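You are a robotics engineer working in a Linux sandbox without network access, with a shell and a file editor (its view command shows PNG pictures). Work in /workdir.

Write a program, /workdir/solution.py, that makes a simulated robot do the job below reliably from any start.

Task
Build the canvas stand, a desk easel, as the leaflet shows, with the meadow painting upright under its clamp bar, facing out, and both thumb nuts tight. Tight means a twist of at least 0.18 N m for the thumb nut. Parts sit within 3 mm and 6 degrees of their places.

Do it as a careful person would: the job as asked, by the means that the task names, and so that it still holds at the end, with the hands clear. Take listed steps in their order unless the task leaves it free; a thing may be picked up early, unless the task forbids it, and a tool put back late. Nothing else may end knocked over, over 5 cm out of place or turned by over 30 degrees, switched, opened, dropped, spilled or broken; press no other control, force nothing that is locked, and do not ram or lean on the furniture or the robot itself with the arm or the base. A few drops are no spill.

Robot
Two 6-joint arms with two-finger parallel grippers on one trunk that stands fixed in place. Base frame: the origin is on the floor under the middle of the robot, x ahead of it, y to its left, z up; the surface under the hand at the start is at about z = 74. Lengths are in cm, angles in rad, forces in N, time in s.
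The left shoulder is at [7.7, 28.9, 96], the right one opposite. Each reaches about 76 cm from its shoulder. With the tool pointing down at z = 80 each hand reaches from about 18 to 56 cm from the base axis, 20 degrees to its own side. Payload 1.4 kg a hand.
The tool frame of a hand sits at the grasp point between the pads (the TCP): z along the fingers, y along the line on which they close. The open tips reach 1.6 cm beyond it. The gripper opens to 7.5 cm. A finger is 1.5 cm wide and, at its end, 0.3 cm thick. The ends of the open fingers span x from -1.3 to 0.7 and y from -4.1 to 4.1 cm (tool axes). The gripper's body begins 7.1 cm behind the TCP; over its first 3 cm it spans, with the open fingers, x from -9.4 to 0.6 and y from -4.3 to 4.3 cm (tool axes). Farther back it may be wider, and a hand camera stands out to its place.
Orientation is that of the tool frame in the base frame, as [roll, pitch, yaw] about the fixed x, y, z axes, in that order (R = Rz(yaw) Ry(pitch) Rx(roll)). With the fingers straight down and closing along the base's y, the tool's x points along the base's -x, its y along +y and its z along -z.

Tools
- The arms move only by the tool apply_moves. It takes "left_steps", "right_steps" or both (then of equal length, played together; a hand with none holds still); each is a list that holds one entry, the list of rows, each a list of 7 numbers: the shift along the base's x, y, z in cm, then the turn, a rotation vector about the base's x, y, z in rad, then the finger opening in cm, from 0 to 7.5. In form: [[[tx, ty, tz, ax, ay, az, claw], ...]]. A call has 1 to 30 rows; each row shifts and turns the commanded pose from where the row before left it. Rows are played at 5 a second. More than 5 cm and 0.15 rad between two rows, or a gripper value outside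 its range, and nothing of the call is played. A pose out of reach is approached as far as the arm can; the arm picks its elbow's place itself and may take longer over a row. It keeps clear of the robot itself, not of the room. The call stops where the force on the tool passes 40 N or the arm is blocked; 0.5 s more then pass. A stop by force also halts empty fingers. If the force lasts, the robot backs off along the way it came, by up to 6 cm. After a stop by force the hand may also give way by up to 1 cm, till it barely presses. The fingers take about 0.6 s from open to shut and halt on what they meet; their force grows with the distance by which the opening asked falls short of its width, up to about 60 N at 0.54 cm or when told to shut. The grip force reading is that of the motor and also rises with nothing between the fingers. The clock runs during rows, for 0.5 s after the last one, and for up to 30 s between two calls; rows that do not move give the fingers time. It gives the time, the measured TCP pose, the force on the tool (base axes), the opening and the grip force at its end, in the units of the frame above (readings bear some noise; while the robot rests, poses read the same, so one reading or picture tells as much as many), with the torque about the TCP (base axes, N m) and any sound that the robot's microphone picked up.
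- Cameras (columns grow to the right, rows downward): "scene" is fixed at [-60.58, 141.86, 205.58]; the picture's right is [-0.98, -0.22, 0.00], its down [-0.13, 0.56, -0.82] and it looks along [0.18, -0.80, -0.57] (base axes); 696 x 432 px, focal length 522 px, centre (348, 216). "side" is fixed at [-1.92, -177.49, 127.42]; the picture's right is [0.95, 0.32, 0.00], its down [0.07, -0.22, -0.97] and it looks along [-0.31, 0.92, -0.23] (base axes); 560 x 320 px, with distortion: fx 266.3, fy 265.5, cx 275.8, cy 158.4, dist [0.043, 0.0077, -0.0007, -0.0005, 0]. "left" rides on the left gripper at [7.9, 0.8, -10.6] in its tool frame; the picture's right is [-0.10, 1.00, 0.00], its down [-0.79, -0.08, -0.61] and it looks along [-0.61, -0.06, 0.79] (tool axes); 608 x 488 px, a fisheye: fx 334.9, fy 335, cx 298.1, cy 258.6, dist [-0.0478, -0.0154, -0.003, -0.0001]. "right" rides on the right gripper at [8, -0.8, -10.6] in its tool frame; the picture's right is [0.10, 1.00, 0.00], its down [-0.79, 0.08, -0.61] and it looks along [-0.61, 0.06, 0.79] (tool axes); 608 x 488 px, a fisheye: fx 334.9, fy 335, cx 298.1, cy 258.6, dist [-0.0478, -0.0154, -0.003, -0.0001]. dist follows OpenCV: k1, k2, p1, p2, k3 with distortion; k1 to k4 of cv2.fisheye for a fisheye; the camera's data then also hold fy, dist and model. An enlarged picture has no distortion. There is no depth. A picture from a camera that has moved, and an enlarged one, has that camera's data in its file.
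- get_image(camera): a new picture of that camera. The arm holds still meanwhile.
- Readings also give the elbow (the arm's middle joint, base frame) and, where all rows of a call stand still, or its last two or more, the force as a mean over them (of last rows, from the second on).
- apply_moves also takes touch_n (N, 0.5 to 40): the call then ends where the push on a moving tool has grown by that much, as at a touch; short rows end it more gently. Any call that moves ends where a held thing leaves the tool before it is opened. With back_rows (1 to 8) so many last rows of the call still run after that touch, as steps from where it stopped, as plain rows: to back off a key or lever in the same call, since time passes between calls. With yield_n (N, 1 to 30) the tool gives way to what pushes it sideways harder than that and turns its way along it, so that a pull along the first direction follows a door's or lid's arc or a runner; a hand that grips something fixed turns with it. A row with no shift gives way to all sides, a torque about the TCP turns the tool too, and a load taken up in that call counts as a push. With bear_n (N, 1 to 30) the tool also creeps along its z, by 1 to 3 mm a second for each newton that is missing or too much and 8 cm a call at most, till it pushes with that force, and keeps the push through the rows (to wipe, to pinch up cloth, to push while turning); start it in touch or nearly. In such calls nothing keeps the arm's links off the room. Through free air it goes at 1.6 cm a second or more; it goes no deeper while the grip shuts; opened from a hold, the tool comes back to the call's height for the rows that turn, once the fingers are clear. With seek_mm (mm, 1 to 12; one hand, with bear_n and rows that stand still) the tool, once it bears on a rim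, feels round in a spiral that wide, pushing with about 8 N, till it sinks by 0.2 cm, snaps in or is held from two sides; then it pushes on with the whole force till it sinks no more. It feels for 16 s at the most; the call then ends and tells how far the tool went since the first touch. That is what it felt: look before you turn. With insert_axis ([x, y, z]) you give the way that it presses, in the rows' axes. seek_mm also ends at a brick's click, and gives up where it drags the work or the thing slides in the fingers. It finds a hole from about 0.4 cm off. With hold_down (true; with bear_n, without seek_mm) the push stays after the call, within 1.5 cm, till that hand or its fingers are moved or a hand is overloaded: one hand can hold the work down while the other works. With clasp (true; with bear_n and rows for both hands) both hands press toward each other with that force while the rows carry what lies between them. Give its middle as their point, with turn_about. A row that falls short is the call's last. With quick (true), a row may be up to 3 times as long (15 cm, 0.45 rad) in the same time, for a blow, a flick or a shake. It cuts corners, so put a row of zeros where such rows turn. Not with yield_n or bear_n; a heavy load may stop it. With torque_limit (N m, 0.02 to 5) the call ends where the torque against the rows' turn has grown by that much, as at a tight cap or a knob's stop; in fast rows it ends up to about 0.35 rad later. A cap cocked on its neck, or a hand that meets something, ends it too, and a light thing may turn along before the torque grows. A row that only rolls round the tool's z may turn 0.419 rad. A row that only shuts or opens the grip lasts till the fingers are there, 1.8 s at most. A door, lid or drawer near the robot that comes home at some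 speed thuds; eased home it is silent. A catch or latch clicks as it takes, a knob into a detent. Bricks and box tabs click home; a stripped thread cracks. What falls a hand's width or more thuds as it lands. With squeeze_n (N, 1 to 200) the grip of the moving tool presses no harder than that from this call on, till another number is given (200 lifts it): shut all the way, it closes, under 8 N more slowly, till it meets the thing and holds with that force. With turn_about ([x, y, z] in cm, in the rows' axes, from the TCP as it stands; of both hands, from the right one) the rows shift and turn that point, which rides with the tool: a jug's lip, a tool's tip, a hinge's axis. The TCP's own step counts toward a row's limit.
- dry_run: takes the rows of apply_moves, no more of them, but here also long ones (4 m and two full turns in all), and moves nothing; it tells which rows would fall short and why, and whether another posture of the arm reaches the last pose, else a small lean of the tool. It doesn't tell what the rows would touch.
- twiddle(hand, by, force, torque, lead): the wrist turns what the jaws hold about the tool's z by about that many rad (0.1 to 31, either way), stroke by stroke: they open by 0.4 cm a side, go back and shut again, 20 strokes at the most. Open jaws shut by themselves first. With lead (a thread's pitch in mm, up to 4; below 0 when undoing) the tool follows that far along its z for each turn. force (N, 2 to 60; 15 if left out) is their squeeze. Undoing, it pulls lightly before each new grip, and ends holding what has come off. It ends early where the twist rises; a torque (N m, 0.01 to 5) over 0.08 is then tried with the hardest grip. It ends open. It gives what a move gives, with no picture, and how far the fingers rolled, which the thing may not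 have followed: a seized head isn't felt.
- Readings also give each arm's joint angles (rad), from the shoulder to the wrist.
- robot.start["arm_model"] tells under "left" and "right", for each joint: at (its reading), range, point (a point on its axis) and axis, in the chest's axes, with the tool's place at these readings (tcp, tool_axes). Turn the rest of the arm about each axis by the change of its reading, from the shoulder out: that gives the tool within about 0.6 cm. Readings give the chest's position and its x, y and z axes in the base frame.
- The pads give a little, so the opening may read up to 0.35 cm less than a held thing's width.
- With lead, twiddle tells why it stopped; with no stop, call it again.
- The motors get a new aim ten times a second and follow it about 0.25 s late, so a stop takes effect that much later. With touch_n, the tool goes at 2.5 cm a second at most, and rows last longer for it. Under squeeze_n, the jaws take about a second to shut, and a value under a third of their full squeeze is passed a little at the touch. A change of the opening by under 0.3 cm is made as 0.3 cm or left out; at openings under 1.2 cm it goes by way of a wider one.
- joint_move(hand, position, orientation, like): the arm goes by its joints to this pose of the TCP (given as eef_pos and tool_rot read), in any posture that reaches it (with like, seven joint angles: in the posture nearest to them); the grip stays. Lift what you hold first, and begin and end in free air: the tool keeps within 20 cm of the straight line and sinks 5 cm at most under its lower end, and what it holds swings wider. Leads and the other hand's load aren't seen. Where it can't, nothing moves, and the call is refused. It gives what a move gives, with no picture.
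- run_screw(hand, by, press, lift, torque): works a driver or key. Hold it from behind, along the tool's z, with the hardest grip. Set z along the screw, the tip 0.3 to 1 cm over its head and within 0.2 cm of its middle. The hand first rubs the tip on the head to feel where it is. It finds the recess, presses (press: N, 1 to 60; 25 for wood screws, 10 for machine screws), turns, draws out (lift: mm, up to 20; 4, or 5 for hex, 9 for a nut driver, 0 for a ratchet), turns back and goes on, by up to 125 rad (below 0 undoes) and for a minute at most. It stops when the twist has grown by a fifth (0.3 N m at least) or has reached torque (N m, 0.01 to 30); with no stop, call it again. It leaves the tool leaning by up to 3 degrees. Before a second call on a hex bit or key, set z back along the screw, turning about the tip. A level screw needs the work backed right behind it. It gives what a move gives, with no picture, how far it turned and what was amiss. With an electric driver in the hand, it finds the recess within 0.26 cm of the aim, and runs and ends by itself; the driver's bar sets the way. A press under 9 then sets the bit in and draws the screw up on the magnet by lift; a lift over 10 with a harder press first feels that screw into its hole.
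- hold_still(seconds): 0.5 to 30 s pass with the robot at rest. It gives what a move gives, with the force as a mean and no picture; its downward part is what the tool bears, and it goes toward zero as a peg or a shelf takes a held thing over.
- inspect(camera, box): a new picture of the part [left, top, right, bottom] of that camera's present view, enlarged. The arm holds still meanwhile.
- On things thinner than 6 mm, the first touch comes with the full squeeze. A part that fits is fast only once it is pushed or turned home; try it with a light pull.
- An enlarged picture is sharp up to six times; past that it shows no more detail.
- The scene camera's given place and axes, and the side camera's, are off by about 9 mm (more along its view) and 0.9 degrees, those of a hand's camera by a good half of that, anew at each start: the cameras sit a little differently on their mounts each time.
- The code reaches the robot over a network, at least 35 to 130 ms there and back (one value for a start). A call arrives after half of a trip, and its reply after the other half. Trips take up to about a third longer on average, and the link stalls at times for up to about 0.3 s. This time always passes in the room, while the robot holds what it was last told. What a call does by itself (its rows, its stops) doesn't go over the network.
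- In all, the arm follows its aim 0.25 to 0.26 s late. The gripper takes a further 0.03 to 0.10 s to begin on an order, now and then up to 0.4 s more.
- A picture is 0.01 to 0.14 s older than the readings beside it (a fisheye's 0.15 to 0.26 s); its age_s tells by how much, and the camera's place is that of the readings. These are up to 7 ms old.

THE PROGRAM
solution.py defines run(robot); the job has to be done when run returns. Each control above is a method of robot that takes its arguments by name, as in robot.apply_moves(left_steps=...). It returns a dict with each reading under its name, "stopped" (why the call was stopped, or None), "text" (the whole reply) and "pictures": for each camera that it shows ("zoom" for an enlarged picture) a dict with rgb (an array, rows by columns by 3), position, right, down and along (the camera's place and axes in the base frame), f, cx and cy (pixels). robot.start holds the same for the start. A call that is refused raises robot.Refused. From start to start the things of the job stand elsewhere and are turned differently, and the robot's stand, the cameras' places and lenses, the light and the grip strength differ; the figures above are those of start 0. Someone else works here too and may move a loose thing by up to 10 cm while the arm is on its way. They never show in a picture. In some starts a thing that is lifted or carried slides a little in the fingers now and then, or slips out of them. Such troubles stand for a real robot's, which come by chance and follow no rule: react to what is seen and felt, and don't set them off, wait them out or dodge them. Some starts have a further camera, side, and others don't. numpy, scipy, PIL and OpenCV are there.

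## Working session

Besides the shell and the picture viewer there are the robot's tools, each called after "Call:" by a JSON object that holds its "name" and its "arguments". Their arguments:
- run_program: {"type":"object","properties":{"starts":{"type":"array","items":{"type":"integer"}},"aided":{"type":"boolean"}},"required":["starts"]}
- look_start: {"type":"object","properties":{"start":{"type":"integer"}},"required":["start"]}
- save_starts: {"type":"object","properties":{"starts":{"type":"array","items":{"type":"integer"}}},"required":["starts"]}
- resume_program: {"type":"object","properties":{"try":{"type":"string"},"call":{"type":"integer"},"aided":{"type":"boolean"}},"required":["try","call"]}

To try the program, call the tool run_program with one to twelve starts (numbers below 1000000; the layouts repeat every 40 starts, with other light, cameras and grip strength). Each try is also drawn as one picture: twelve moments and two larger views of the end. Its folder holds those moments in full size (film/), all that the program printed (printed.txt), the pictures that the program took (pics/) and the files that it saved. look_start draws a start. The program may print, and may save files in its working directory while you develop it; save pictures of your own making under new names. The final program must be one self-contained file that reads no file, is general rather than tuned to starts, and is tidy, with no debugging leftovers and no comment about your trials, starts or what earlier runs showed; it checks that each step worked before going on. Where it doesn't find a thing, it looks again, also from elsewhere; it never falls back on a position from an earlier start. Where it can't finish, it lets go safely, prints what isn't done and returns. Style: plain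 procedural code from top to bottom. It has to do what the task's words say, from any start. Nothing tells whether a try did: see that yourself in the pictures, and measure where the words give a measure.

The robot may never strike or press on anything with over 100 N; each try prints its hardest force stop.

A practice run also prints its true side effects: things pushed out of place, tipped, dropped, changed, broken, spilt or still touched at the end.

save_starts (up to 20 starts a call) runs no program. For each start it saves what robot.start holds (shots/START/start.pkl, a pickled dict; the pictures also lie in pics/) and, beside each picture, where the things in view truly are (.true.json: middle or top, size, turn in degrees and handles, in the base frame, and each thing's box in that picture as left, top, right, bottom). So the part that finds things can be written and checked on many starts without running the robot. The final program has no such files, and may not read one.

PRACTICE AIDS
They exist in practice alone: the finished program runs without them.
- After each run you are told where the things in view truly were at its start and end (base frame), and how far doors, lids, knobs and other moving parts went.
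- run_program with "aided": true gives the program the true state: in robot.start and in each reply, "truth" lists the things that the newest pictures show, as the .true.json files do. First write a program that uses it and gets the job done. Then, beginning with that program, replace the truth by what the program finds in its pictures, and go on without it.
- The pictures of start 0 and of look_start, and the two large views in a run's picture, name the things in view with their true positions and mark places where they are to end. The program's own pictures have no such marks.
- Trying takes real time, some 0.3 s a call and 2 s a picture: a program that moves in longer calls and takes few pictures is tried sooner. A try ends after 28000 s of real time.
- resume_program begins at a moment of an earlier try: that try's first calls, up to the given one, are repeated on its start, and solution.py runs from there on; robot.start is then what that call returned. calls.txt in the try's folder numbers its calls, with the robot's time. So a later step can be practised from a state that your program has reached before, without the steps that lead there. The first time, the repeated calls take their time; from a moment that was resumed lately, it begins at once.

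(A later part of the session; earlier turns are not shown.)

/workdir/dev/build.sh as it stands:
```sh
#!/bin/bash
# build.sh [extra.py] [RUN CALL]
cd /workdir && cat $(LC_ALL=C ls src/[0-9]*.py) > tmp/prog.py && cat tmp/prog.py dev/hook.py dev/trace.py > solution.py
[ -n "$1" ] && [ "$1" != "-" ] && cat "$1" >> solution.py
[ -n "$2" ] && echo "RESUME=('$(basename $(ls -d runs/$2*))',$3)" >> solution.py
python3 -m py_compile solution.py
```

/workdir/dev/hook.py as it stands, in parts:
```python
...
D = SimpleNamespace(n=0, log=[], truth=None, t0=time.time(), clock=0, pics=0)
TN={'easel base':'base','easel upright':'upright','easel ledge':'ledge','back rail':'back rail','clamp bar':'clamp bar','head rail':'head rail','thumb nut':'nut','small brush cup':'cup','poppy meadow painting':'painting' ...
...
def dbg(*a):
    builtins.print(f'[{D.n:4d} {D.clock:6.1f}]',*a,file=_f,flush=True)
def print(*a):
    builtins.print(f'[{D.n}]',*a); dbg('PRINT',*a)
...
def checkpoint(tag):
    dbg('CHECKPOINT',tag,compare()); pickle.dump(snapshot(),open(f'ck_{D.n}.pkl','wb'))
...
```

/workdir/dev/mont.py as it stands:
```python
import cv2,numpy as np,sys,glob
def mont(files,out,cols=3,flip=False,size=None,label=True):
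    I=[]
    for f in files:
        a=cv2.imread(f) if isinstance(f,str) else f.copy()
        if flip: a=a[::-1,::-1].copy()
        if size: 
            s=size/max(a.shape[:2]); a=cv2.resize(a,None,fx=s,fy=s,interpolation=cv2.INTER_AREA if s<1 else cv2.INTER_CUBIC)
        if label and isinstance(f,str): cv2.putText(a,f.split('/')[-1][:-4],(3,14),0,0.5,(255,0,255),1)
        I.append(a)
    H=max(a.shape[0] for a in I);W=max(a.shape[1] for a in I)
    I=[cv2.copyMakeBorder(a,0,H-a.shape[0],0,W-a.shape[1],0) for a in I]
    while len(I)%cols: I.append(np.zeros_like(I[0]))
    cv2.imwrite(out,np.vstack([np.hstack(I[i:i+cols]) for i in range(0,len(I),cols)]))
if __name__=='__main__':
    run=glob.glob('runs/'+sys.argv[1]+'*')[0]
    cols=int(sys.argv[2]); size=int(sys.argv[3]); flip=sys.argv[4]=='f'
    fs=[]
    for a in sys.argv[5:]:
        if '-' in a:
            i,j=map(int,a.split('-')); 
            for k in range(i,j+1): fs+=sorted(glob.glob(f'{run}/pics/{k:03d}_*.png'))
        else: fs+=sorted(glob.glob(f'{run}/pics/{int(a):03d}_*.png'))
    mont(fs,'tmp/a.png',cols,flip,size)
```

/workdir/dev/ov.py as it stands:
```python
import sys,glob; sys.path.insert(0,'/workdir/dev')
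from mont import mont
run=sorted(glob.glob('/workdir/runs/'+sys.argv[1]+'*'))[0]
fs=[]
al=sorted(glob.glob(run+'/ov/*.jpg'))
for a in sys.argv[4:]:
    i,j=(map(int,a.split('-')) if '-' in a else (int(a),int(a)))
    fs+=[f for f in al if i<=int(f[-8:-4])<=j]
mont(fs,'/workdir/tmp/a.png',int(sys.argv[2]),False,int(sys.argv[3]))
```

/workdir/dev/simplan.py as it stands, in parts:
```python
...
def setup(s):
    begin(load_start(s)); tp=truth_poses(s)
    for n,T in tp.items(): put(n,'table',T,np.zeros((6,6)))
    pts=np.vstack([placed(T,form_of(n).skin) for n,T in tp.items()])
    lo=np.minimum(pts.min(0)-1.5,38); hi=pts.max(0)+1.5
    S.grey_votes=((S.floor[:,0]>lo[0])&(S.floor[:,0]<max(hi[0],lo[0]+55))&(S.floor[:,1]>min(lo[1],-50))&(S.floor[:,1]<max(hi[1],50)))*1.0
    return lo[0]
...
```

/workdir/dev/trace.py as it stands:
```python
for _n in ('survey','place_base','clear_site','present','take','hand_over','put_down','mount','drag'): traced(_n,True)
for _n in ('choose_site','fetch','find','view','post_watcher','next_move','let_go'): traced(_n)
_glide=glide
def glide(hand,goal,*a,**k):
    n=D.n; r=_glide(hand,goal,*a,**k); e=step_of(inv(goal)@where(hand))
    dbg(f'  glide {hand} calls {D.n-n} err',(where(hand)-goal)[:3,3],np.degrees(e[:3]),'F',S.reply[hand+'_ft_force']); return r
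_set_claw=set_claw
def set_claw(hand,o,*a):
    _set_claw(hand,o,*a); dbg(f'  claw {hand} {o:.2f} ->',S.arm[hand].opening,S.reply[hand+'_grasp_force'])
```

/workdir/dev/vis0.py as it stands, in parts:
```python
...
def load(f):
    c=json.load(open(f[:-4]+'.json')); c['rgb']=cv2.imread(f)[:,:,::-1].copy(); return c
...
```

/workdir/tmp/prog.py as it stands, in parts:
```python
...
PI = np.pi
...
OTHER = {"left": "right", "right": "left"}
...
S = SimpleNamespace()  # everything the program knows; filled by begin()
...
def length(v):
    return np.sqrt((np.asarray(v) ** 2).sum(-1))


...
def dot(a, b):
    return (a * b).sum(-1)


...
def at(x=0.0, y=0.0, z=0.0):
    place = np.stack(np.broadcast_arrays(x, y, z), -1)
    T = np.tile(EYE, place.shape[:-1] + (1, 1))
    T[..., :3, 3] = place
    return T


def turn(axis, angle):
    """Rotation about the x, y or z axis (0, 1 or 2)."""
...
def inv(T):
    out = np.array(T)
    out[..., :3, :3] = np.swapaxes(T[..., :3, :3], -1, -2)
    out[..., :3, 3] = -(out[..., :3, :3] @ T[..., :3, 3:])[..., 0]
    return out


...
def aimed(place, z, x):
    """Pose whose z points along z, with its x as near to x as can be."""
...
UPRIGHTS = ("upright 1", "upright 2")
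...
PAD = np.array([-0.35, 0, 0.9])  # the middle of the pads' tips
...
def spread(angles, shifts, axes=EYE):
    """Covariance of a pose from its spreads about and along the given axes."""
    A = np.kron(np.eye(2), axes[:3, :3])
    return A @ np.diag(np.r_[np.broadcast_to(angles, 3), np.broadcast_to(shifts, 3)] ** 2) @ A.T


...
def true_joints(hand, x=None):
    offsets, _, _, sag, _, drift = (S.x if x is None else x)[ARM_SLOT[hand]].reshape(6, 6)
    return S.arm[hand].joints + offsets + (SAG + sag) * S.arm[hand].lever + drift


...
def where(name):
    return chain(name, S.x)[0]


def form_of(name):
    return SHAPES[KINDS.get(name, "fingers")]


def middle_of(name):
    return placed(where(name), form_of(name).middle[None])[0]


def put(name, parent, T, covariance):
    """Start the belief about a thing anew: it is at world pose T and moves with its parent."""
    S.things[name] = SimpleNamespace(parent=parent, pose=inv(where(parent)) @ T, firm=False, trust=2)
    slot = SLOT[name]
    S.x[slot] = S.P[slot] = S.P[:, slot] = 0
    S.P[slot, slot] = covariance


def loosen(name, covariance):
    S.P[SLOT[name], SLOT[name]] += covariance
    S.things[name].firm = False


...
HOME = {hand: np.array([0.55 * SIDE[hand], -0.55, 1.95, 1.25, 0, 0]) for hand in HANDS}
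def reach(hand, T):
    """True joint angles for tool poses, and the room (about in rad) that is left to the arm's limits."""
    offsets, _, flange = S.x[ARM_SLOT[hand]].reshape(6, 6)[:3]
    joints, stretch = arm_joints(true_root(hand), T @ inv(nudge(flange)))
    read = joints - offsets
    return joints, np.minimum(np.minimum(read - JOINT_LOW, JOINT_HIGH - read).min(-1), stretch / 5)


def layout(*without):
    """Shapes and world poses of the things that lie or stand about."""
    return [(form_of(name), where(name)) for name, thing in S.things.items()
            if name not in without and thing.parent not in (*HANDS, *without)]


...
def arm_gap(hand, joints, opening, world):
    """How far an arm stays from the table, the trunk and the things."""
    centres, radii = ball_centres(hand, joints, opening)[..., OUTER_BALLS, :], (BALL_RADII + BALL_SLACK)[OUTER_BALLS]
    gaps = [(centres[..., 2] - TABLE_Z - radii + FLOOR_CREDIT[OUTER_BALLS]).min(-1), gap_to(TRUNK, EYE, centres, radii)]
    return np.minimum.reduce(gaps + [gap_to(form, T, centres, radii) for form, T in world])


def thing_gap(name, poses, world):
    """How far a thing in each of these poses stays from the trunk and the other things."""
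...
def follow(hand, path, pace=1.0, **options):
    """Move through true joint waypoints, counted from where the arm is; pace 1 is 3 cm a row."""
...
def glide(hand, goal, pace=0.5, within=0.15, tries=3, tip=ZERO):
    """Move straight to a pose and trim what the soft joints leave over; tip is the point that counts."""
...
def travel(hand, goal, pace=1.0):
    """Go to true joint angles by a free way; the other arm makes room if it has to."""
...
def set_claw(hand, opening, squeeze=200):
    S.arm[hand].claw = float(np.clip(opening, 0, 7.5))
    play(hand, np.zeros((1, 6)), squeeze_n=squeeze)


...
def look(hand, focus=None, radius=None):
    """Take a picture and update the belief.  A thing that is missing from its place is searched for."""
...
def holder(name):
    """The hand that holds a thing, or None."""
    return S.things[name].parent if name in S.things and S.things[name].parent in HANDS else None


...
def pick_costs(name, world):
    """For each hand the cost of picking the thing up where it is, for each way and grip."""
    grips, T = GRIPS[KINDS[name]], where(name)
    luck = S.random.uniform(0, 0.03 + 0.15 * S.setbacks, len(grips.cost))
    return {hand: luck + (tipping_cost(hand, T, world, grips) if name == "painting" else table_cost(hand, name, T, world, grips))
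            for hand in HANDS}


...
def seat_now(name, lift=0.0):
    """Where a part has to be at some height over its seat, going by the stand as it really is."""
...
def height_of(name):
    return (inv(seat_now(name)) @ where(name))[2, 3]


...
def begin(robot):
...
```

```bash
cd /workdir; python3 - <<'E'
import pickle
L=pickle.load(open('runs/020_start0/log.pkl','rb'))
for n,name,kw,r in L:
    t=r.get('truth')
    if t:
        th=t['things'] if isinstance(t,dict) else t
        print(n,name,[ (x['centre'],x.get('yaw'),x.get('tilt'),x.get('foot_top_z'), {k:v for k,v in x.items() if k not in ('name','centre','yaw','tilt','foot_top_z','size','box')}) for x in th if x['name']=='thumb nut'])
print(L[-1][3]['text'])
E
cat runs/020_start0/calls.txt | tail -15; python3 dev/ov.py 020 3 500 981 982 987 988 990 991
```

```text
980 twiddle [([33.6, 22.0, 99.5], 93.0, 12, [98.5, 100.4], {})]
981 inspect [([33.6, 22.0, 99.5], 93.0, 12, [98.5, 100.4], {})]
982 get_image [([33.6, 22.0, 99.5], 93.0, 12, [98.5, 100.4], {})]
983 twiddle [([33.6, 22.1, 99.5], 66.0, 12, [98.4, 100.5], {})]
984 inspect [([33.6, 22.1, 99.5], 66.0, 12, [98.4, 100.5], {})]
985 get_image [([33.6, 22.1, 99.5], 66.0, 12, [98.4, 100.5], {}), ([21.7, -22.9, 74.7], -69.0, 0, [74.0, 75.4], {})]
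986 twiddle [([33.6, 22.3, 99.3], -104.0, 12, [98.3, 100.3], {}), ([21.7, -22.9, 74.7], -69.0, 0, [74.0, 75.4], {})]
987 inspect [([33.6, 22.3, 99.3], -104.0, 12, [98.3, 100.3], {}), ([21.7, -22.9, 74.7], -69.0, 0, [74.0, 75.4], {})]
988 get_image [([33.6, 22.3, 99.3], -104.0, 12, [98.3, 100.3], {})]
989 twiddle [([33.6, 22.2, 99.2], -80.0, 12, [98.2, 100.2], {})]
990 inspect [([33.6, 22.2, 99.2], -80.0, 12, [98.2, 100.2], {})]
991 get_image [([33.6, 22.2, 99.2], -80.0, 12, [98.2, 100.2], {}), ([21.7, -22.9, 74.7], -69.0, 0, [74.0, 75.4], {})]
taken
977 1259.5 s get_image
978 1260.0 s get_image
979 1261.3 s inspect
980 1282.4 s twiddle
981 1282.4 s inspect
982 1283.2 s get_image
983 1315.8 s twiddle
984 1315.8 s inspect
985 1316.5 s get_image
986 1432.0 s twiddle
987 1432.0 s inspect
988 1432.6 s get_image
989 1489.5 s twiddle
990 1489.6 s inspect
991 1490.2 s get_image
```

View /workdir/tmp/a.png

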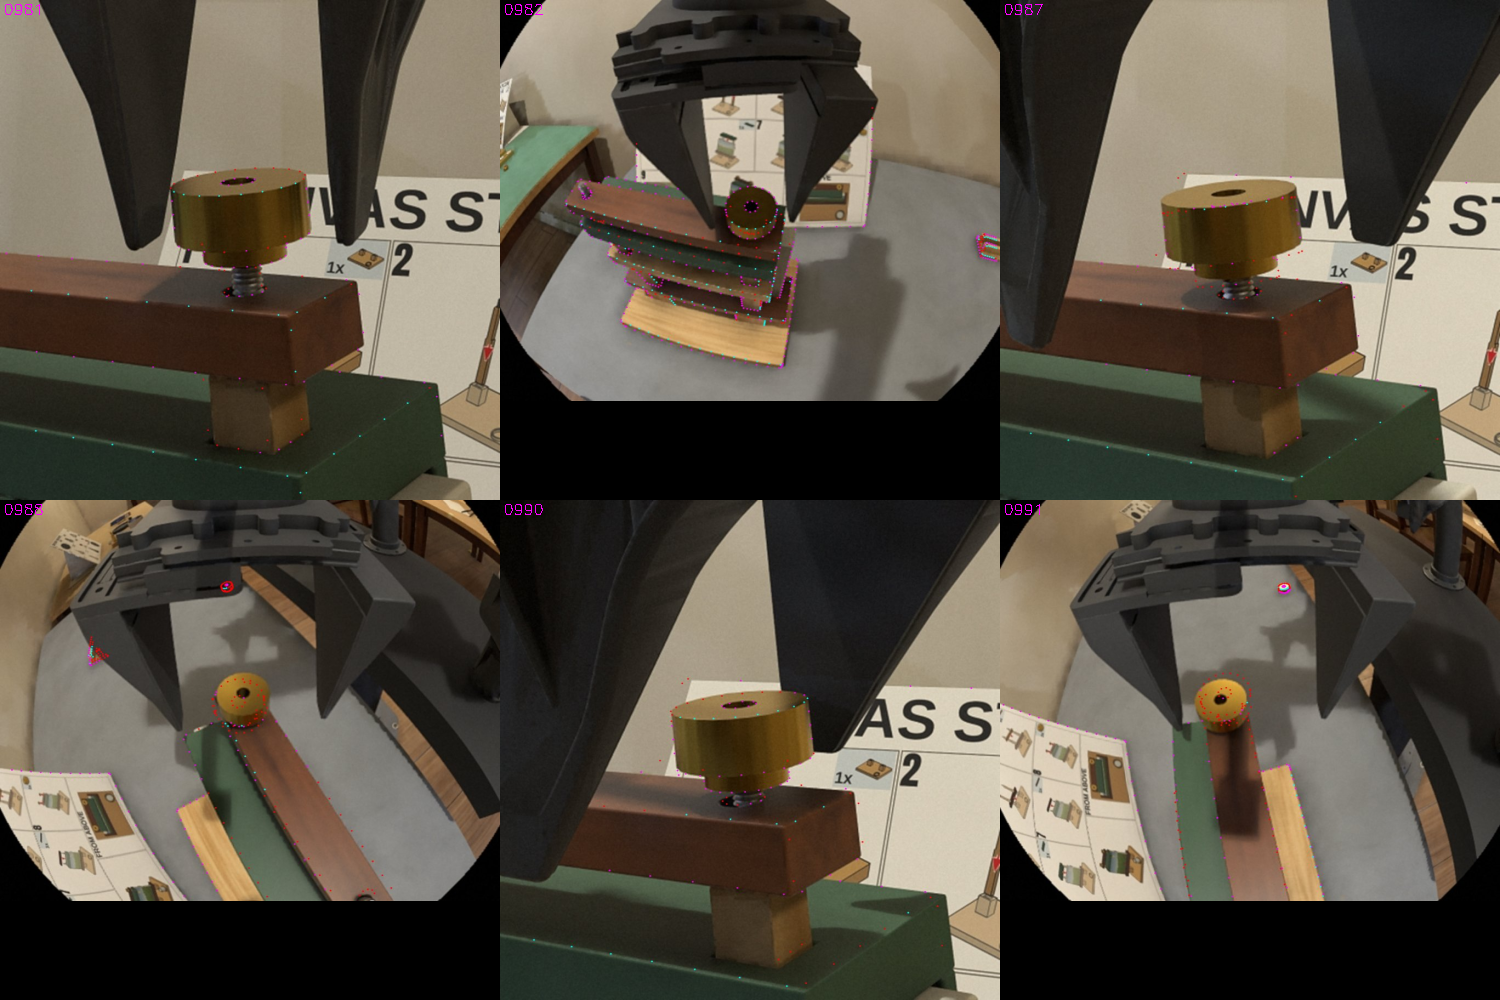

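```bash
cd /workdir; cat > src/8c_screw.py <<'E'


# ------------------------------------------------------------------------------------ the thumb nuts

NUT_GRIP = at(z=1.1 + PAD[2]) @ turn(0, PI)
NUT_OPENING = 3.9
PITCH = 0.125


def round_nut(name, angles):
    """Tool poses, at angles about its stud, with the fingers round a nut."""
    stud = seat_now(name)
    return aimed(where(name)[:3, 3], stud[:3, 2], stud[:3, 0]) @ turn(2, angles) @ NUT_GRIP


def angle_at(hand, name):
    x = (inv(round_nut(name, 0.0) @ inv(NUT_GRIP)) @ where(hand))[:2, 0]
    return np.arctan2(x[1], x[0])


def stroke_range(hand, name):
    """First and last angle of the longest tightening stroke that the arm can make from where it is."""
    angles = angle_at(hand, name) + np.arange(-30, 31) * 0.1
    joints, room = reach(hand, at(z=-height_of(name)) @ round_nut(name, angles))
    free = (room > 0.12) & (arm_gap(hand, joints, NUT_OPENING, layout(name, "head rail", *UPRIGHTS)) > 0.5)
    free &= np.r_[True, np.abs(np.diff(joints, axis=0)).max(1) < 0.25]
    low, high = 30 - np.cumprod(free[29::-1]).sum(), 30 + np.cumprod(free[31:]).sum()
    spare = max(high - low - 26, 0) // 2
    return angles[high - spare], angles[low + spare]


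def swing(hand, name, angle, pace, **options):
    """Turn the hand about a nut's stud to an angle; it follows the thread when it turns that way."""
    now = angle_at(hand, name)
    now += 2 * PI * np.round((S.swung - now) / (2 * PI))
    angles = np.linspace(now, angle, int(abs(angle - now) / 0.1) + 2)
    poses = round_nut(name, angles) @ at(z=np.maximum(now - angles, 0) * PITCH / (2 * PI))
    joints = reach(hand, poses)[0]
    joints += np.linspace(1, 0, len(joints))[:, None] * (true_joints(hand) - joints[0])
    stopped = follow(hand, joints[1:], pace, **options)
    S.swung = angle
    return stopped
E
cat > tmp/x5.py <<'E'
def tr(kind,near):
    th=D.truth['things'] if isinstance(D.truth,dict) else D.truth
    c=[t for t in th if TN.get(t['name'])==kind]
    if not c: return None
    t=min(c,key=lambda t:length(np.array(t['centre'])-near)); return t['centre'],t['yaw'],t['tilt']
def tq(hand,name): return round(float(dot(np.array(S.reply[hand+'_wrist_torque']),seat_now(name)[:3,2])),3)
def state(tag,hand,name):
    off=(inv(round_nut(name,0.0)@inv(NUT_GRIP))@where(hand))[:3,3]
    dbg(tag,'angle',round(angle_at(hand,name),2),'off',off,'tq',tq(hand,name),'F',S.reply[hand+'_ft_force'],'w',S.arm[hand].opening,'h',round(height_of(name),2),tr('nut',middle_of(name)),tr('base',middle_of('base')),[l for l in S.reply['text'].split('\n') if not l.startswith(('left_','right_','chest','clock'))])
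def _run(robot):
    begin(robot)
    name='nut 1'; hand=holder(name)
    travel(OTHER[hand],HOME[OTHER[hand]])
    put(name,'base',seat_now(name,height_of(name)),spread(0.02,(0.05,0.05,0.1)))
    first,last=stroke_range(hand,name); S.swung=angle_at(hand,name); dbg('range',first,last,S.swung)
    swing(hand,name,last,1.0,torque_limit=0.2); state('first',hand,name)
    for k in range(20):
        set_claw(hand,NUT_OPENING)
        if k<2: loosen(name,spread(0.01,0.1)); look(hand)
        swing(hand,name,first,1.3); state('back',hand,name)
        if k%2==0: loosen(name,spread(0.01,0.1)); look(hand)
        glide(hand,round_nut(name,first),0.3,0.12,2); 
        set_claw(hand,0,12); state('shut',hand,name)
        stopped=swing(hand,name,last,1.3,torque_limit=0.15); state('turned',hand,name)
        if stopped and height_of(name)<0.25: break
    set_claw(hand,NUT_OPENING); S.swung=angle_at(hand,name); S.swung+=2*PI*np.round((last-S.swung)/2/PI)
    swing(hand,name,first,1.3); loosen(name,spread(0.01,0.1)); look(hand); glide(hand,round_nut(name,first),0.3,0.12,2)
    checkpoint('seated')
    set_claw(hand,0,200); state('shut',hand,name)
    for k in range(1,16):
        swing(hand,name,first-0.06*k,0.3); state('creep',hand,name)
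        if abs(tq(hand,name))>0.9: break
    set_claw(hand,NUT_OPENING); look(hand); state('end',hand,name)
E
dev/build.sh tmp/x5.py 019 979
```

```text
(no output)
```

Call:
{"name": "resume_program", "arguments": {"try": "019_start0", "call": 979, "aided": true}}

```text
start 0: the program ran to its end; ended at 1540 s after 114 calls; force stops 0; side effects: none; picture: runs/021_start0/film.png
truly, at the start (base frame, cm): easel base middle [54.0, -8.5, 77.2], turned -92.0 degrees; easel upright middle [38.0, 9.1, 74.6], turned -107.0 degrees; easel upright middle [36.2, 18.5, 74.6], turned -86.0 degrees; easel ledge middle [37.1, 25.5, 75.0], turned -5.0 degrees; back rail middle [31.3, -21.7, 74.9], turned -67.0 degrees; clamp bar middle [28.9, -45.2, 75.0], turned -11.0 degrees; head rail middle [42.2, -34.9, 74.6], turned -15.0 degrees; poppy meadow painting middle [56.7, -31.8, 81.3], turned -100.0 degrees; small brush cup middle [44.5, 45.2, 76.1], turned 178.0 degrees; thumb nut middle [32.8, -1.1, 74.7], turned -120.0 degrees; thumb nut middle [21.7, -22.9, 74.7], turned -69.0 degrees; canvas rest middle [56.7, -31.8, 75.4], turned -100.0 degrees; leaflet middle [65.3, 27.4, 87.3], turned -79.0 degrees
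truly, at the end (base frame, cm): easel base middle [42.2, 26.6, 77.2], turned 78.0 degrees; easel upright middle [36.5, 21.6, 88.0], turned -102.0 degrees; easel upright middle [39.1, 33.3, 88.0], turned 78.0 degrees; easel ledge middle [40.5, 26.9, 81.5], turned 78.0 degrees; back rail middle [37.5, 27.4, 89.3], turned -102.0 degrees; clamp bar middle [37.5, 27.4, 94.9], turned 78.0 degrees; head rail middle [35.7, 27.8, 97.7], turned 78.0 degrees; poppy meadow painting middle [39.9, 27.1, 88.3], turned 77.0 degrees; small brush cup middle [44.5, 45.2, 76.1], turned 178.0 degrees; thumb nut middle [34.2, 22.0, 98.9], turned 85.0 degrees; thumb nut middle [21.7, -22.9, 74.7], turned -69.0 degrees; leaflet middle [65.3, 27.4, 87.3], turned -79.0 degrees
calls 1093 clock 1540.1 real 395
```

```bash
cd /workdir; grep -v -e glide -e claw runs/021_start0/dbg.txt | cut -c1-260 | sed 's/leaflet=[^ ]* //'
```

```text
[ 980 1267.2] range 2.5627410784098643 -0.03725892159013605 0.262741078409864
[ 981 1269.6] first angle -0.02 off [-0.24 -0.11  1.91] tq 0.01 F [1.3, -0.7, -0.9] w 2.51 h 0.7 ([33.6, 22.0, 99.6], 105.0, 12) ([40.5, 28.2, 77.2], 90.0, 0) ["left joints allow a turn about the tool's z of: [0.698, -3.491]"]
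[ 983 1270.4] absorb left  base=0.93/0.12 clamp bar=0.87/0.09 head rail=0.59/0.09 nut 1=0.75/0.21 0.2s
[ 984 1276.4] back angle 2.56 off [ 0.38 -0.17  1.97] tq -0.04 F [-0.9, 0.4, -1.4] w 3.89 h 0.75 ([33.6, 22.0, 99.5], 106.0, 12) ([40.5, 28.2, 77.2], 90.0, 0) ["left joints allow a turn about the tool's z of: [3.316, -0.873]"]
[ 985 1276.4] absorb left  base=0.58/0.11 ledge=0.56/0.14 clamp bar=0.72/0.06 back rail=0.87/0.09 head rail=0.63/0.04 nut 1=0.69/0.05 painting=0.81/0.07 0.3s
[ 987 1279.6] shut angle 2.57 off [-0.03 -0.03  2.09] tq 0.014 F [-0.3, -0.2, 0.5] w 2.55 h 0.77 ([33.6, 22.0, 99.5], 106.0, 12) ([40.5, 28.2, 77.2], 90.0, 0) ["left joints allow a turn about the tool's z of: [3.316, -0.873]"]
[ 988 1286.2] turned angle -0.03 off [-0.03  0.02  2.  ] tq 0.041 F [1.3, -1.2, 3.5] w 2.55 h 0.77 ([33.6, 22.1, 99.4], -44.0, 12) ([40.5, 28.2, 77.2], 90.0, 0) ["left joints allow a turn about the tool's z of: [0.873, -3.491]"]
[ 990 1287.1] absorb left  base=0.95/0.05 clamp bar=0.88/0.05 head rail=0.62/0.05 nut 1=0.75/0.08 0.2s
[ 991 1293.1] back angle 2.55 off [-0.08  0.06  1.91] tq 0.048 F [-1.4, 0.2, -1.5] w 3.96 h 0.68 ([33.6, 22.1, 99.4], -44.0, 12) ([40.5, 28.2, 77.2], 90.0, 0) ["left joints allow a turn about the tool's z of: [3.316, -0.873]"]
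[ 994 1296.6] shut angle 2.56 off [-0.07  0.05  2.06] tq 0.004 F [-0.7, 0.9, 1.3] w 2.53 h 0.68 ([33.6, 22.1, 99.4], -44.0, 12) ([40.5, 28.2, 77.2], 90.0, 0) ["left joints allow a turn about the tool's z of: [3.316, -0.873]"]
[ 995 1303.6] turned angle -0.03 off [-0.02  0.05  2.04] tq 0.024 F [2.1, -0.1, 3.1] w 2.53 h 0.68 ([33.5, 22.1, 99.4], 168.0, 12) ([40.5, 28.2, 77.2], 90.0, 0) ["left joints allow a turn about the tool's z of: [0.698, -3.491]"]
[ 997 1310.1] back angle 2.55 off [ 0.09 -0.03  2.03] tq -0.012 F [2.1, 0.1, 1.5] w 3.94 h 0.68 ([33.6, 22.1, 99.4], 169.0, 12) ([40.5, 28.2, 77.2], 90.0, 0) ["left joints allow a turn about the tool's z of: [3.316, -0.873]"]
[ 998 1310.1] absorb left  base=0.63/0.12 ledge=0.66/0.11 clamp bar=0.68/0.10 upright 1=0.64/0.09 back rail=0.84/0.12 head rail=0.37/0.08 nut 1=0.78/0.10 painting=0.82/0.09 0.5s
[1000 1313.5] shut angle 2.57 off [0.02 0.03 1.97] tq -0.004 F [-1.0, 0.3, -0.3] w 2.57 h 0.68 ([33.6, 22.1, 99.4], 169.0, 12) ([40.5, 28.2, 77.2], 90.0, 0) ["left joints allow a turn about the tool's z of: [3.316, -0.873]"]
[1001 1320.1] turned angle -0.02 off [-0.02 -0.07  1.98] tq 0.023 F [1.4, -1.3, 1.6] w 2.57 h 0.68 ([33.6, 22.1, 99.3], 21.0, 12) ([40.5, 28.2, 77.2], 90.0, 0) ["left joints allow a turn about the tool's z of: [0.698, -3.491]"]
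[1003 1326.5] back angle 2.54 off [0.05 0.03 1.87] tq -0.017 F [-0.3, -1.4, -1.4] w 3.87 h 0.68 ([33.6, 22.1, 99.3], 21.0, 12) ([40.5, 28.2, 77.2], 90.0, 0) ["left joints allow a turn about the tool's z of: [3.316, -0.873]"]
[1006 1330.2] shut angle 2.57 off [-0.11 -0.05  2.09] tq -0.015 F [0.5, 0.5, 0.7] w 2.55 h 0.68 ([33.6, 22.1, 99.4], 21.0, 12) ([40.5, 28.2, 77.2], 90.0, 0) ["left joints allow a turn about the tool's z of: [3.316, -0.873]"]
[1007 1336.8] turned angle -0.02 off [-0.07  0.01  2.04] tq 0.055 F [0.4, 0.3, 2.7] w 2.55 h 0.68 ([33.6, 22.1, 99.3], -127.0, 12) ([40.5, 28.2, 77.2], 90.0, 0) ["left joints allow a turn about the tool's z of: [0.873, -3.491]"]
[1009 1343.3] back angle 2.55 off [0.08 0.06 1.82] tq -0.055 F [1.5, 0.2, 1.5] w 3.85 h 0.68 ([33.6, 22.1, 99.3], -127.0, 12) ([40.5, 28.2, 77.2], 90.0, 0) ["left joints allow a turn about the tool's z of: [3.316, -0.873]"]
[1010 1343.3] absorb left  base=0.63/0.11 ledge=0.61/0.09 clamp bar=0.70/0.06 upright 1=0.66/0.08 back rail=0.80/0.08 head rail=0.20/0.05 nut 1=0.76/0.08 painting=0.79/0.08 0.5s
[1012 1346.5] shut angle 2.57 off [ 0.03 -0.05  2.03] tq -0.018 F [-0.5, -0.7, 0.2] w 2.57 h 0.61 ([33.6, 22.1, 99.3], -127.0, 12) ([40.5, 28.2, 77.2], 90.0, 0) ["left joints allow a turn about the tool's z of: [3.316, -0.873]"]
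[1013 1352.7] turned angle -0.02 off [-0.08 -0.09  2.04] tq 0.038 F [1.6, 0.3, 3.8] w 2.57 h 0.61 ([33.6, 22.1, 99.3], 85.0, 12) ([40.5, 28.2, 77.2], 90.0, 0) ["left joints allow a turn about the tool's z of: [0.873, -3.491]"]
[1015 1359.2] back angle 2.55 off [0.11 0.18 1.84] tq -0.018 F [-1.7, -0.3, -0.2] w 3.87 h 0.61 ([33.6, 22.1, 99.3], 85.0, 12) ([40.5, 28.2, 77.2], 90.0, 0) ["left joints allow a turn about the tool's z of: [3.316, -0.873]"]
[1017 1361.7] shut angle 2.57 off [-0.09 -0.12  2.1 ] tq -0.001 F [0.4, 0.7, 0.6] w 2.57 h 0.61 ([33.7, 22.1, 99.3], 85.0, 12) ([40.5, 28.2, 77.2], 90.0, 0) ["left joints allow a turn about the tool's z of: [3.316, -0.873]"]
[1018 1368.3] turned angle -0.02 off [-0.01 -0.07  2.  ] tq 0.04 F [-0.6, -0.8, 4.2] w 2.57 h 0.61 ([33.6, 22.1, 99.2], -64.0, 12) ([40.5, 28.2, 77.2], 90.0, 0) ["left joints allow a turn about the tool's z of: [0.873, -3.491]"]
[1020 1374.8] back angle 2.55 off [0.15 0.12 1.88] tq -0.02 F [-0.4, -0.8, -0.6] w 3.87 h 0.61 ([33.7, 22.1, 99.2], -64.0, 12) ([40.5, 28.2, 77.2], 90.0, 0) ["left joints allow a turn about the tool's z of: [3.316, -0.873]"]
[1021 1374.8] absorb left  base=0.63/0.10 ledge=0.63/0.09 clamp bar=0.64/0.07 upright 1=0.56/0.07 back rail=0.79/0.08 head rail=0.41/0.06 nut 1=0.76/0.06 painting=0.81/0.08 0.5s
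[1024 1379.0] shut angle 2.57 off [-0.05 -0.05  1.99] tq 0.01 F [-0.5, 0.3, -0.3] w 2.57 h 0.58 ([33.6, 22.1, 99.2], -64.0, 12) ([40.5, 28.2, 77.2], 90.0, 0) ["left joints allow a turn about the tool's z of: [3.316, -0.873]"]
[1025 1385.2] turned angle -0.02 off [0.15 0.01 1.88] tq 0.043 F [0.5, -0.5, 2.3] w 2.57 h 0.58 ([33.6, 22.2, 99.2], 147.0, 13) ([40.5, 28.2, 77.2], 90.0, 0) ["left joints allow a turn about the tool's z of: [0.873, -3.491]"]
[1027 1391.7] back angle 2.54 off [-0.03  0.09  2.06] tq -0.002 F [-1.4, 0.3, 0.2] w 3.87 h 0.58 ([33.6, 22.2, 99.2], 148.0, 12) ([40.5, 28.2, 77.2], 90.0, 0) ["left joints allow a turn about the tool's z of: [3.316, -0.873]"]
[1029 1394.4] shut angle 2.57 off [-0.02 -0.01  2.01] tq -0.029 F [1.0, -1.0, 0.4] w 2.57 h 0.58 ([33.6, 22.2, 99.2], 148.0, 12) ([40.5, 28.2, 77.2], 90.0, 0) ["left joints allow a turn about the tool's z of: [3.316, -0.873]"]
[1030 1400.5] turned angle -0.02 off [ 0.02 -0.07  1.95] tq 0.061 F [1.3, -0.5, 4.0] w 2.57 h 0.58 ([33.6, 22.1, 99.1], 0.0, 12) ([40.5, 28.2, 77.2], 90.0, 0) ["left joints allow a turn about the tool's z of: [0.873, -3.491]"]
[1032 1407.1] back angle 2.55 off [ 0.18 -0.12  2.05] tq 0.008 F [0.8, -0.4, 0.4] w 3.87 h 0.58 ([33.7, 22.1, 99.1], 0.0, 12) ([40.5, 28.2, 77.2], 90.0, 0) ["left joints allow a turn about the tool's z of: [3.316, -0.873]"]
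[1033 1407.1] absorb left  base=0.65/0.09 ledge=0.59/0.08 clamp bar=0.72/0.05 upright 1=0.59/0.07 back rail=0.89/0.06 head rail=0.46/0.04 nut 1=0.78/0.09 painting=0.84/0.06 0.3s
[1035 1410.5] shut angle 2.56 off [0.01 0.01 1.98] tq -0.02 F [-0.8, -0.2, -0.5] w 2.57 h 0.48 ([33.6, 22.1, 99.1], 0.0, 12) ([40.5, 28.2, 77.2], 90.0, 0) ["left joints allow a turn about the tool's z of: [3.316, -0.873]"]
[1036 1416.6] turned angle -0.03 off [-0.16  0.02  1.99] tq 0.042 F [-1.1, 1.4, -1.4] w 2.57 h 0.48 ([33.6, 21.9, 99.1], -147.0, 13) ([40.5, 28.2, 77.2], 90.0, 0) ["left joints allow a turn about the tool's z of: [0.873, -3.491]"]
[1038 1423.2] back angle 2.55 off [-0.07 -0.05  2.08] tq -0.063 F [1.8, 0.4, -0.5] w 3.87 h 0.48 ([33.7, 21.9, 99.1], -147.0, 12) ([40.5, 28.2, 77.2], 90.0, 0) ["left joints allow a turn about the tool's z of: [3.316, -0.873]"]
[1041 1426.8] shut angle 2.57 off [-0.06 -0.14  2.03] tq -0.043 F [-1.5, 0.3, 0.3] w 2.57 h 0.48 ([33.7, 21.9, 99.1], -147.0, 12) ([40.5, 28.2, 77.2], 90.0, 0) ["left joints allow a turn about the tool's z of: [3.491, -0.873]"]
[1042 1433.0] turned angle -0.02 off [-0.01 -0.09  1.95] tq 0.072 F [1.2, 0.2, 1.7] w 2.57 h 0.48 ([33.7, 22.2, 99.1], 66.0, 12) ([40.5, 28.2, 77.2], 90.0, 0) ["left joints allow a turn about the tool's z of: [0.698, -3.491]"]
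[1044 1439.6] back angle 2.55 off [0.09 0.15 2.03] tq -0.016 F [0.7, 0.6, 0.1] w 3.87 h 0.48 ([33.7, 22.2, 99.1], 66.0, 12) ([40.5, 28.2, 77.2], 90.0, 0) ["left joints allow a turn about the tool's z of: [3.316, -0.873]"]
[1045 1439.6] absorb left  base=0.66/0.05 ledge=0.70/0.04 clamp bar=0.73/0.04 upright 1=0.61/0.03 back rail=0.80/0.05 head rail=0.42/0.04 nut 1=0.72/0.14 painting=0.84/0.03 0.5s
[1047 1443.1] shut angle 2.56 off [-0.15 -0.01  2.  ] tq -0.017 F [-2.1, 0.5, -0.2] w 2.55 h 0.43 ([33.7, 22.2, 99.1], 66.0, 12) ([40.5, 28.2, 77.2], 90.0, 0) ["left joints allow a turn about the tool's z of: [3.316, -0.873]"]
[1048 1449.6] turned angle -0.02 off [ 0.02 -0.1   2.  ] tq 0.038 F [2.0, -0.5, 1.1] w 2.55 h 0.43 ([33.7, 22.1, 99.0], -82.0, 12) ([40.5, 28.2, 77.2], 90.0, 0) ["left joints allow a turn about the tool's z of: [0.698, -3.491]"]
[1050 1456.3] back angle 2.54 off [0.04 0.02 1.94] tq -0.013 F [1.7, 0.3, 1.7] w 3.96 h 0.43 ([33.7, 22.1, 99.0], -82.0, 12) ([40.5, 28.2, 77.2], 90.0, 0) ["left joints allow a turn about the tool's z of: [3.316, -0.873]"]
[1053 1460.0] shut angle 2.57 off [-0.1  -0.05  2.03] tq -0.012 F [0.3, 0.8, 0.1] w 2.53 h 0.43 ([33.7, 22.1, 99.0], -82.0, 12) ([40.5, 28.2, 77.2], 90.0, 0) ["left joints allow a turn about the tool's z of: [3.316, -0.873]"]
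[1054 1466.6] turned angle -0.03 off [-0.08  0.07  2.02] tq 0.067 F [2.2, -0.2, 3.0] w 2.53 h 0.43 ([33.6, 22.1, 99.0], 132.0, 13) ([40.5, 28.2, 77.2], 90.0, 0) ["left joints allow a turn about the tool's z of: [0.698, -3.491]"]
[1056 1473.1] back angle 2.55 off [0.03 0.09 1.99] tq 0.022 F [1.6, 0.4, -0.2] w 3.92 h 0.43 ([33.7, 22.1, 99.0], 132.0, 12) ([40.5, 28.2, 77.2], 90.0, 0) ["left joints allow a turn about the tool's z of: [3.316, -0.873]"]
[1057 1473.1] absorb left  base=0.63/0.06 ledge=0.59/0.05 clamp bar=0.73/0.03 upright 1=0.69/0.05 back rail=0.81/0.04 head rail=0.57/0.02 nut 1=0.71/0.13 painting=0.88/0.03 0.3s
[1059 1476.7] shut angle 2.57 off [-0.03  0.02  2.04] tq 0.039 F [0.5, 0.0, 0.9] w 2.53 h 0.34 ([33.7, 22.1, 99.0], 132.0, 12) ([40.5, 28.2, 77.2], 90.0, 0) ["left joints allow a turn about the tool's z of: [3.491, -0.873]"]
[1060 1482.9] turned angle -0.03 off [ 0.06 -0.02  2.  ] tq 0.056 F [1.4, -1.4, 4.4] w 2.53 h 0.34 ([33.6, 22.1, 98.9], -17.0, 12) ([40.5, 28.2, 77.2], 90.0, 0) ["left joints allow a turn about the tool's z of: [0.698, -3.491]"]
[1062 1489.4] back angle 2.55 off [ 0.   -0.02  1.97] tq -0.024 F [2.6, -1.1, 0.9] w 3.94 h 0.34 ([33.7, 22.1, 98.9], -17.0, 12) ([40.5, 28.2, 77.2], 90.0, 0) ["left joints allow a turn about the tool's z of: [3.316, -0.873]"]
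[1064 1492.6] shut angle 2.57 off [-0.05 -0.01  2.02] tq -0.014 F [0.4, 0.3, 1.4] w 2.53 h 0.34 ([33.7, 22.1, 98.9], -17.0, 12) ([40.5, 28.2, 77.2], 90.0, 0) ["left joints allow a turn about the tool's z of: [3.491, -0.873]"]
[1065 1498.8] turned angle -0.03 off [-0.01 -0.03  2.01] tq 0.059 F [2.3, -0.6, 5.3] w 2.53 h 0.34 ([33.6, 22.1, 98.9], -164.0, 12) ([40.5, 28.2, 77.2], 90.0, 0) ["left joints allow a turn about the tool's z of: [0.873, -3.491]"]
[1067 1505.3] back angle 2.55 off [0.06 0.06 1.88] tq -0.029 F [2.4, -0.4, 0.7] w 3.92 h 0.34 ([33.7, 22.1, 98.9], -164.0, 12) ([40.5, 28.2, 77.2], 90.0, 0) ["left joints allow a turn about the tool's z of: [3.316, -0.873]"]
[1068 1505.3] absorb left  base=0.67/0.03 ledge=0.61/0.03 clamp bar=0.66/0.03 upright 1=0.53/0.03 back rail=0.84/0.03 head rail=0.88/0.03 nut 1=0.75/0.10 painting=0.88/0.02 0.3s
[1070 1508.4] shut angle 2.56 off [ 0.03 -0.09  2.03] tq -0.005 F [0.0, 0.1, 0.9] w 2.51 h 0.24 ([33.7, 22.1, 98.9], -164.0, 12) ([40.5, 28.2, 77.2], 90.0, 0) ["left joints allow a turn about the tool's z of: [3.316, -0.873]"]
[1071 1512.3] STOPPED apply_moves stopped in row 13 (left hand): the torque grew by the amount asked; the commanded pose is now the measured one
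[1071 1512.3] turned angle 1.24 off [-0.15 -0.12  1.98] tq 0.035 F [0.5, 0.3, 0.6] w 2.51 h 0.24 ([33.7, 21.9, 98.9], 119.0, 12) ([40.5, 28.2, 77.2], 90.0, 0) ["left joints allow a turn about the tool's z of: [2.094, -2.269]", 'stopped in row 13 (left hand): t
[1074 1517.0] absorb left  base=0.63/0.15 ledge=0.65/0.14 clamp bar=0.68/0.09 upright 1=0.63/0.14 back rail=0.76/0.11 head rail=0.82/0.09 nut 1=0.75/0.14 painting=0.91/0.11 0.3s
[1075 1518.4] CHECKPOINT seated leaflet:(-1.2,-0.8,0.0) base:(0.7,-0.2,0.1) ledge:(0.7,-0.2,-0.1) clamp bar:(0.8,-0.1,0.0) upright 1:(0.6,-0.2,-0.1) upright 2:(0.8,-0.1,-0.1) back rail:(0.7,-0.1,0.0) head rail:(0.8,-0.1,-0.1) nut 1:(0.7,-0.2,0.1) nut 2:(-11.8,
[1076 1519.4] shut angle 2.57 off [-0.08 -0.03  2.07] tq -0.042 F [0.9, -0.3, 2.8] w 2.53 h 0.2 ([33.7, 21.9, 98.9], 119.0, 12) ([40.5, 28.2, 77.2], 90.0, 0) ["left joints allow a turn about the tool's z of: [3.491, -0.873]"]
[1077 1520.7] creep angle 2.53 off [-0.03 -0.03  2.03] tq 0.23 F [-1.5, 1.0, 0.9] w 2.53 h 0.2 ([33.8, 22.0, 98.9], 117.0, 12) ([40.5, 28.2, 77.2], 90.0, 0) ["left joints allow a turn about the tool's z of: [3.316, -0.873]"]
[1078 1522.1] creep angle 2.46 off [-0.01 -0.07  2.03] tq 0.32 F [-2.0, 1.0, 0.7] w 2.53 h 0.2 ([33.8, 22.0, 98.9], 113.0, 12) ([40.5, 28.2, 77.2], 90.0, 0) ["left joints allow a turn about the tool's z of: [3.316, -1.047]"]
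[1079 1523.5] creep angle 2.39 off [ 0.01 -0.07  2.08] tq 0.35 F [2.1, 1.0, 1.2] w 2.53 h 0.2 ([33.7, 22.0, 98.9], 110.0, 12) ([40.5, 28.2, 77.2], 90.0, 0) ["left joints allow a turn about the tool's z of: [3.142, -1.047]"]
[1080 1524.8] creep angle 2.32 off [ 0.01 -0.11  2.02] tq 0.368 F [-1.6, 1.1, 4.8] w 2.53 h 0.2 ([33.8, 22.1, 98.9], 107.0, 12) ([40.5, 28.2, 77.2], 90.0, 0) ["left joints allow a turn about the tool's z of: [3.142, -1.222]"]
[1081 1526.2] creep angle 2.26 off [-0.   -0.08  2.01] tq 0.283 F [-1.2, 0.4, 3.0] w 2.51 h 0.2 ([33.8, 22.1, 98.9], 107.0, 12) ([40.5, 28.2, 77.2], 90.0, 0) ["left joints allow a turn about the tool's z of: [2.967, -1.222]"]
[1082 1527.4] creep angle 2.19 off [-0.06 -0.07  2.01] tq 0.224 F [0.4, 0.6, 5.9] w 2.49 h 0.2 ([33.8, 22.0, 98.9], 107.0, 12) ([40.5, 28.2, 77.2], 90.0, 0) ["left joints allow a turn about the tool's z of: [2.967, -1.222]"]
[1083 1528.6] creep angle 2.15 off [ 0.02 -0.01  1.96] tq 0.283 F [2.2, 0.5, 7.0] w 2.46 h 0.2 ([33.7, 22.1, 98.9], 107.0, 12) ([40.5, 28.2, 77.2], 90.0, 0) ["left joints allow a turn about the tool's z of: [2.967, -1.396]"]
[1084 1529.9] creep angle 2.09 off [-0.05 -0.12  1.94] tq 0.418 F [-2.1, 1.6, 4.0] w 2.46 h 0.2 ([33.8, 22.0, 98.9], 105.0, 12) ([40.5, 28.2, 77.2], 90.0, 0) ["left joints allow a turn about the tool's z of: [2.793, -1.396]"]
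[1085 1531.3] creep angle 2.03 off [ 0.   -0.08  1.98] tq 0.472 F [-0.6, 0.6, 4.1] w 2.46 h 0.2 ([33.8, 22.1, 98.9], 102.0, 12) ([40.5, 28.2, 77.2], 90.0, 0) ["left joints allow a turn about the tool's z of: [2.793, -1.396]"]
[1086 1532.7] creep angle 1.96 off [-0.08 -0.16  1.97] tq 0.509 F [-1.7, 0.6, 3.3] w 2.46 h 0.2 ([33.9, 22.0, 98.9], 99.0, 12) ([40.5, 28.2, 77.2], 90.0, 0) ["left joints allow a turn about the tool's z of: [2.793, -1.571]"]
[1087 1534.0] creep angle 1.89 off [-0.16 -0.18  2.  ] tq 0.417 F [2.8, 0.7, 5.2] w 2.46 h 0.2 ([33.9, 21.9, 98.9], 95.0, 12) ([40.9, 27.9, 77.2], 87.0, 0) ["left joints allow a turn about the tool's z of: [2.618, -1.571]"]
[1088 1535.2] creep angle 1.86 off [-0.15 -0.14  1.97] tq 0.544 F [2.3, 0.8, 4.4] w 2.46 h 0.2 ([33.9, 21.9, 98.9], 94.0, 12) ([40.9, 27.9, 77.2], 87.0, 0) ["left joints allow a turn about the tool's z of: [2.618, -1.571]"]
[1089 1536.6] creep angle 1.77 off [-0.17 -0.15  1.94] tq 0.453 F [1.2, 0.3, 2.8] w 2.46 h 0.2 ([34.0, 21.8, 98.9], 89.0, 12) ([41.5, 27.3, 77.2], 83.0, 0) ["left joints allow a turn about the tool's z of: [2.618, -1.745]"]
[1090 1537.7] creep angle 1.72 off [-0.19 -0.23  1.91] tq 0.536 F [-0.3, -0.7, 2.4] w 2.46 h 0.2 ([34.1, 21.8, 98.9], 86.0, 12) ([41.8, 27.0, 77.2], 81.0, 0) ["left joints allow a turn about the tool's z of: [2.443, -1.745]"]
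[1091 1539.1] creep angle 1.67 off [-0.3  -0.24  1.93] tq 0.464 F [2.0, 0.1, 1.1] w 2.46 h 0.2 ([34.1, 21.6, 98.9], 83.0, 12) ([42.2, 26.6, 77.2], 78.0, 0) ["left joints allow a turn about the tool's z of: [2.443, -1.745]"]
[1093 1540.1] absorb left  base=0.08/0.13 ledge=0.09/0.12 clamp bar=0.07/0.09 upright 1=0.01/0.07 upright 2=0.19/0.13 back rail=0.02/0.10 head rail=0.12/0.08 nut 1=0.23/0.05 painting=0.43/0.10 rest=0.90/0.19 cup=0.67/0.22 0.5s
[1093 1540.1] end angle 1.62 off [0.54 1.19 2.07] tq 0.013 F [-0.4, -0.1, 1.6] w 3.87 h 0.2 ([34.2, 22.0, 98.9], 85.0, 12) ([42.2, 26.6, 77.2], 78.0, 0) ["left joints allow a turn about the tool's z of: [2.443, -1.745]"]
[1093 1540.1] CHECKPOINT end leaflet:(-1.2,-0.8,0.0) base:(-1.0,1.4,0.1) ledge:(-1.0,1.1,-0.1) clamp bar:(-0.9,0.5,0.0) upright 1:(0.2,0.3,-0.1) upright 2:(-2.2,0.7,-0.1) back rail:(-1.0,0.6,0.0) head rail:(-1.0,0.1,-0.1) nut 1:(0.2,-0.2,0.1) nut 2:(0.2,-0.3,0
```

```bash
cd /workdir; cat > tmp/p4.py <<'E'
import sys; sys.path.insert(0,'/workdir/dev')
from simplan import *
for s,n in ((1,'ledge'),(6,'clamp bar'),(8,'ledge'),(14,'nut 2'),(25,'nut 2'),(35,'nut 2'),(15,'base'),(16,'head rail'),(21,'back rail')):
    setup(s); T=where(n)
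    print(s,n,middle_of(n),round(np.degrees(np.arctan2(T[1,0],T[0,0]))),'free world',{h:float(c.min().round(2)) for h,c in G.pick_costs(n,[]).items()},'world',{h:float(c.min().round(2)) for h,c in G.pick_costs(n,layout(n)).items()},
      [(m,middle_of(m)[:2].round(0).tolist(),float(thing_gap(n,T[None],[(form_of(m),where(m))])[0].round(1))) for m in S.things if m!=n and thing_gap(n,T[None],[(form_of(m),where(m))])[0]<3.9])
E
python3 tmp/p4.py; python3 - <<'E'
import sys; sys.path.insert(0,'/workdir/dev')
import cv2,numpy as np
ims=[cv2.imread(f'/workdir/shots/{s}/pics/000_scene.png') for s in (1,6,8,14,15,16)]
ims=[cv2.resize(i[60:330,150:560],None,fx=1.5,fy=1.5) for i in ims]
cv2.imwrite('/workdir/tmp/a.png',np.vstack([np.hstack(ims[:3]),np.hstack(ims[3:])]))
E
```

```text
1 ledge [21.9   25.5   75.031] 89 free world {'left': inf, 'right': inf} world {'left': inf, 'right': inf} [('back rail', [26.0, -20.0], 2.7), ('rest', [53.0, -33.0], 2.7), ('clamp bar', [32.0, -29.0], 2.7), ('base', [47.0, -7.0], 2.7), ('upright 1', [45.0, 18.0], 2.7), ('upright 2', [49.0, 10.0], 2.7), ('head rail', [32.0, -41.0], 2.7), ('painting', [53.0, -33.0], 2.7), ('cup', [51.0, 34.0], 2.7), ('nut 1', [29.0, 24.0], 2.7), ('nut 2', [33.0, -2.0], 2.7)]
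6 clamp bar [ 76.7   -14.3    74.991] 81 free world {'left': inf, 'right': inf} world {'left': inf, 'right': inf} []
8 ledge [65.    39.6   75.031] 87 free world {'left': inf, 'right': inf} world {'left': inf, 'right': inf} [('cup', [57.0, 42.0], 3.6)]
14 nut 2 [69.5 -1.2 74.7] -109 free world {'left': inf, 'right': inf} world {'left': inf, 'right': inf} []
25 nut 2 [69.3 -1.1 74.7] -2 free world {'left': inf, 'right': inf} world {'left': inf, 'right': inf} []
35 nut 2 [72.  -6.1 74.7] -106 free world {'left': inf, 'right': inf} world {'left': inf, 'right': inf} []
15 base [69.     0.8   77.182] -178 free world {'left': inf, 'right': inf} world {'left': inf, 'right': inf} [('back rail', [51.0, -14.0], 2.5), ('upright 1', [56.0, 15.0], 3.2), ('painting', [67.0, -20.0], 3.7)]
16 head rail [ 73.9   -34.8    74.591] 79 free world {'left': inf, 'right': inf} world {'left': inf, 'right': inf} []
21 back rail [68.4    7.    74.891] 49 free world {'left': inf, 'right': 0.68} world {'left': inf, 'right': inf} []
```

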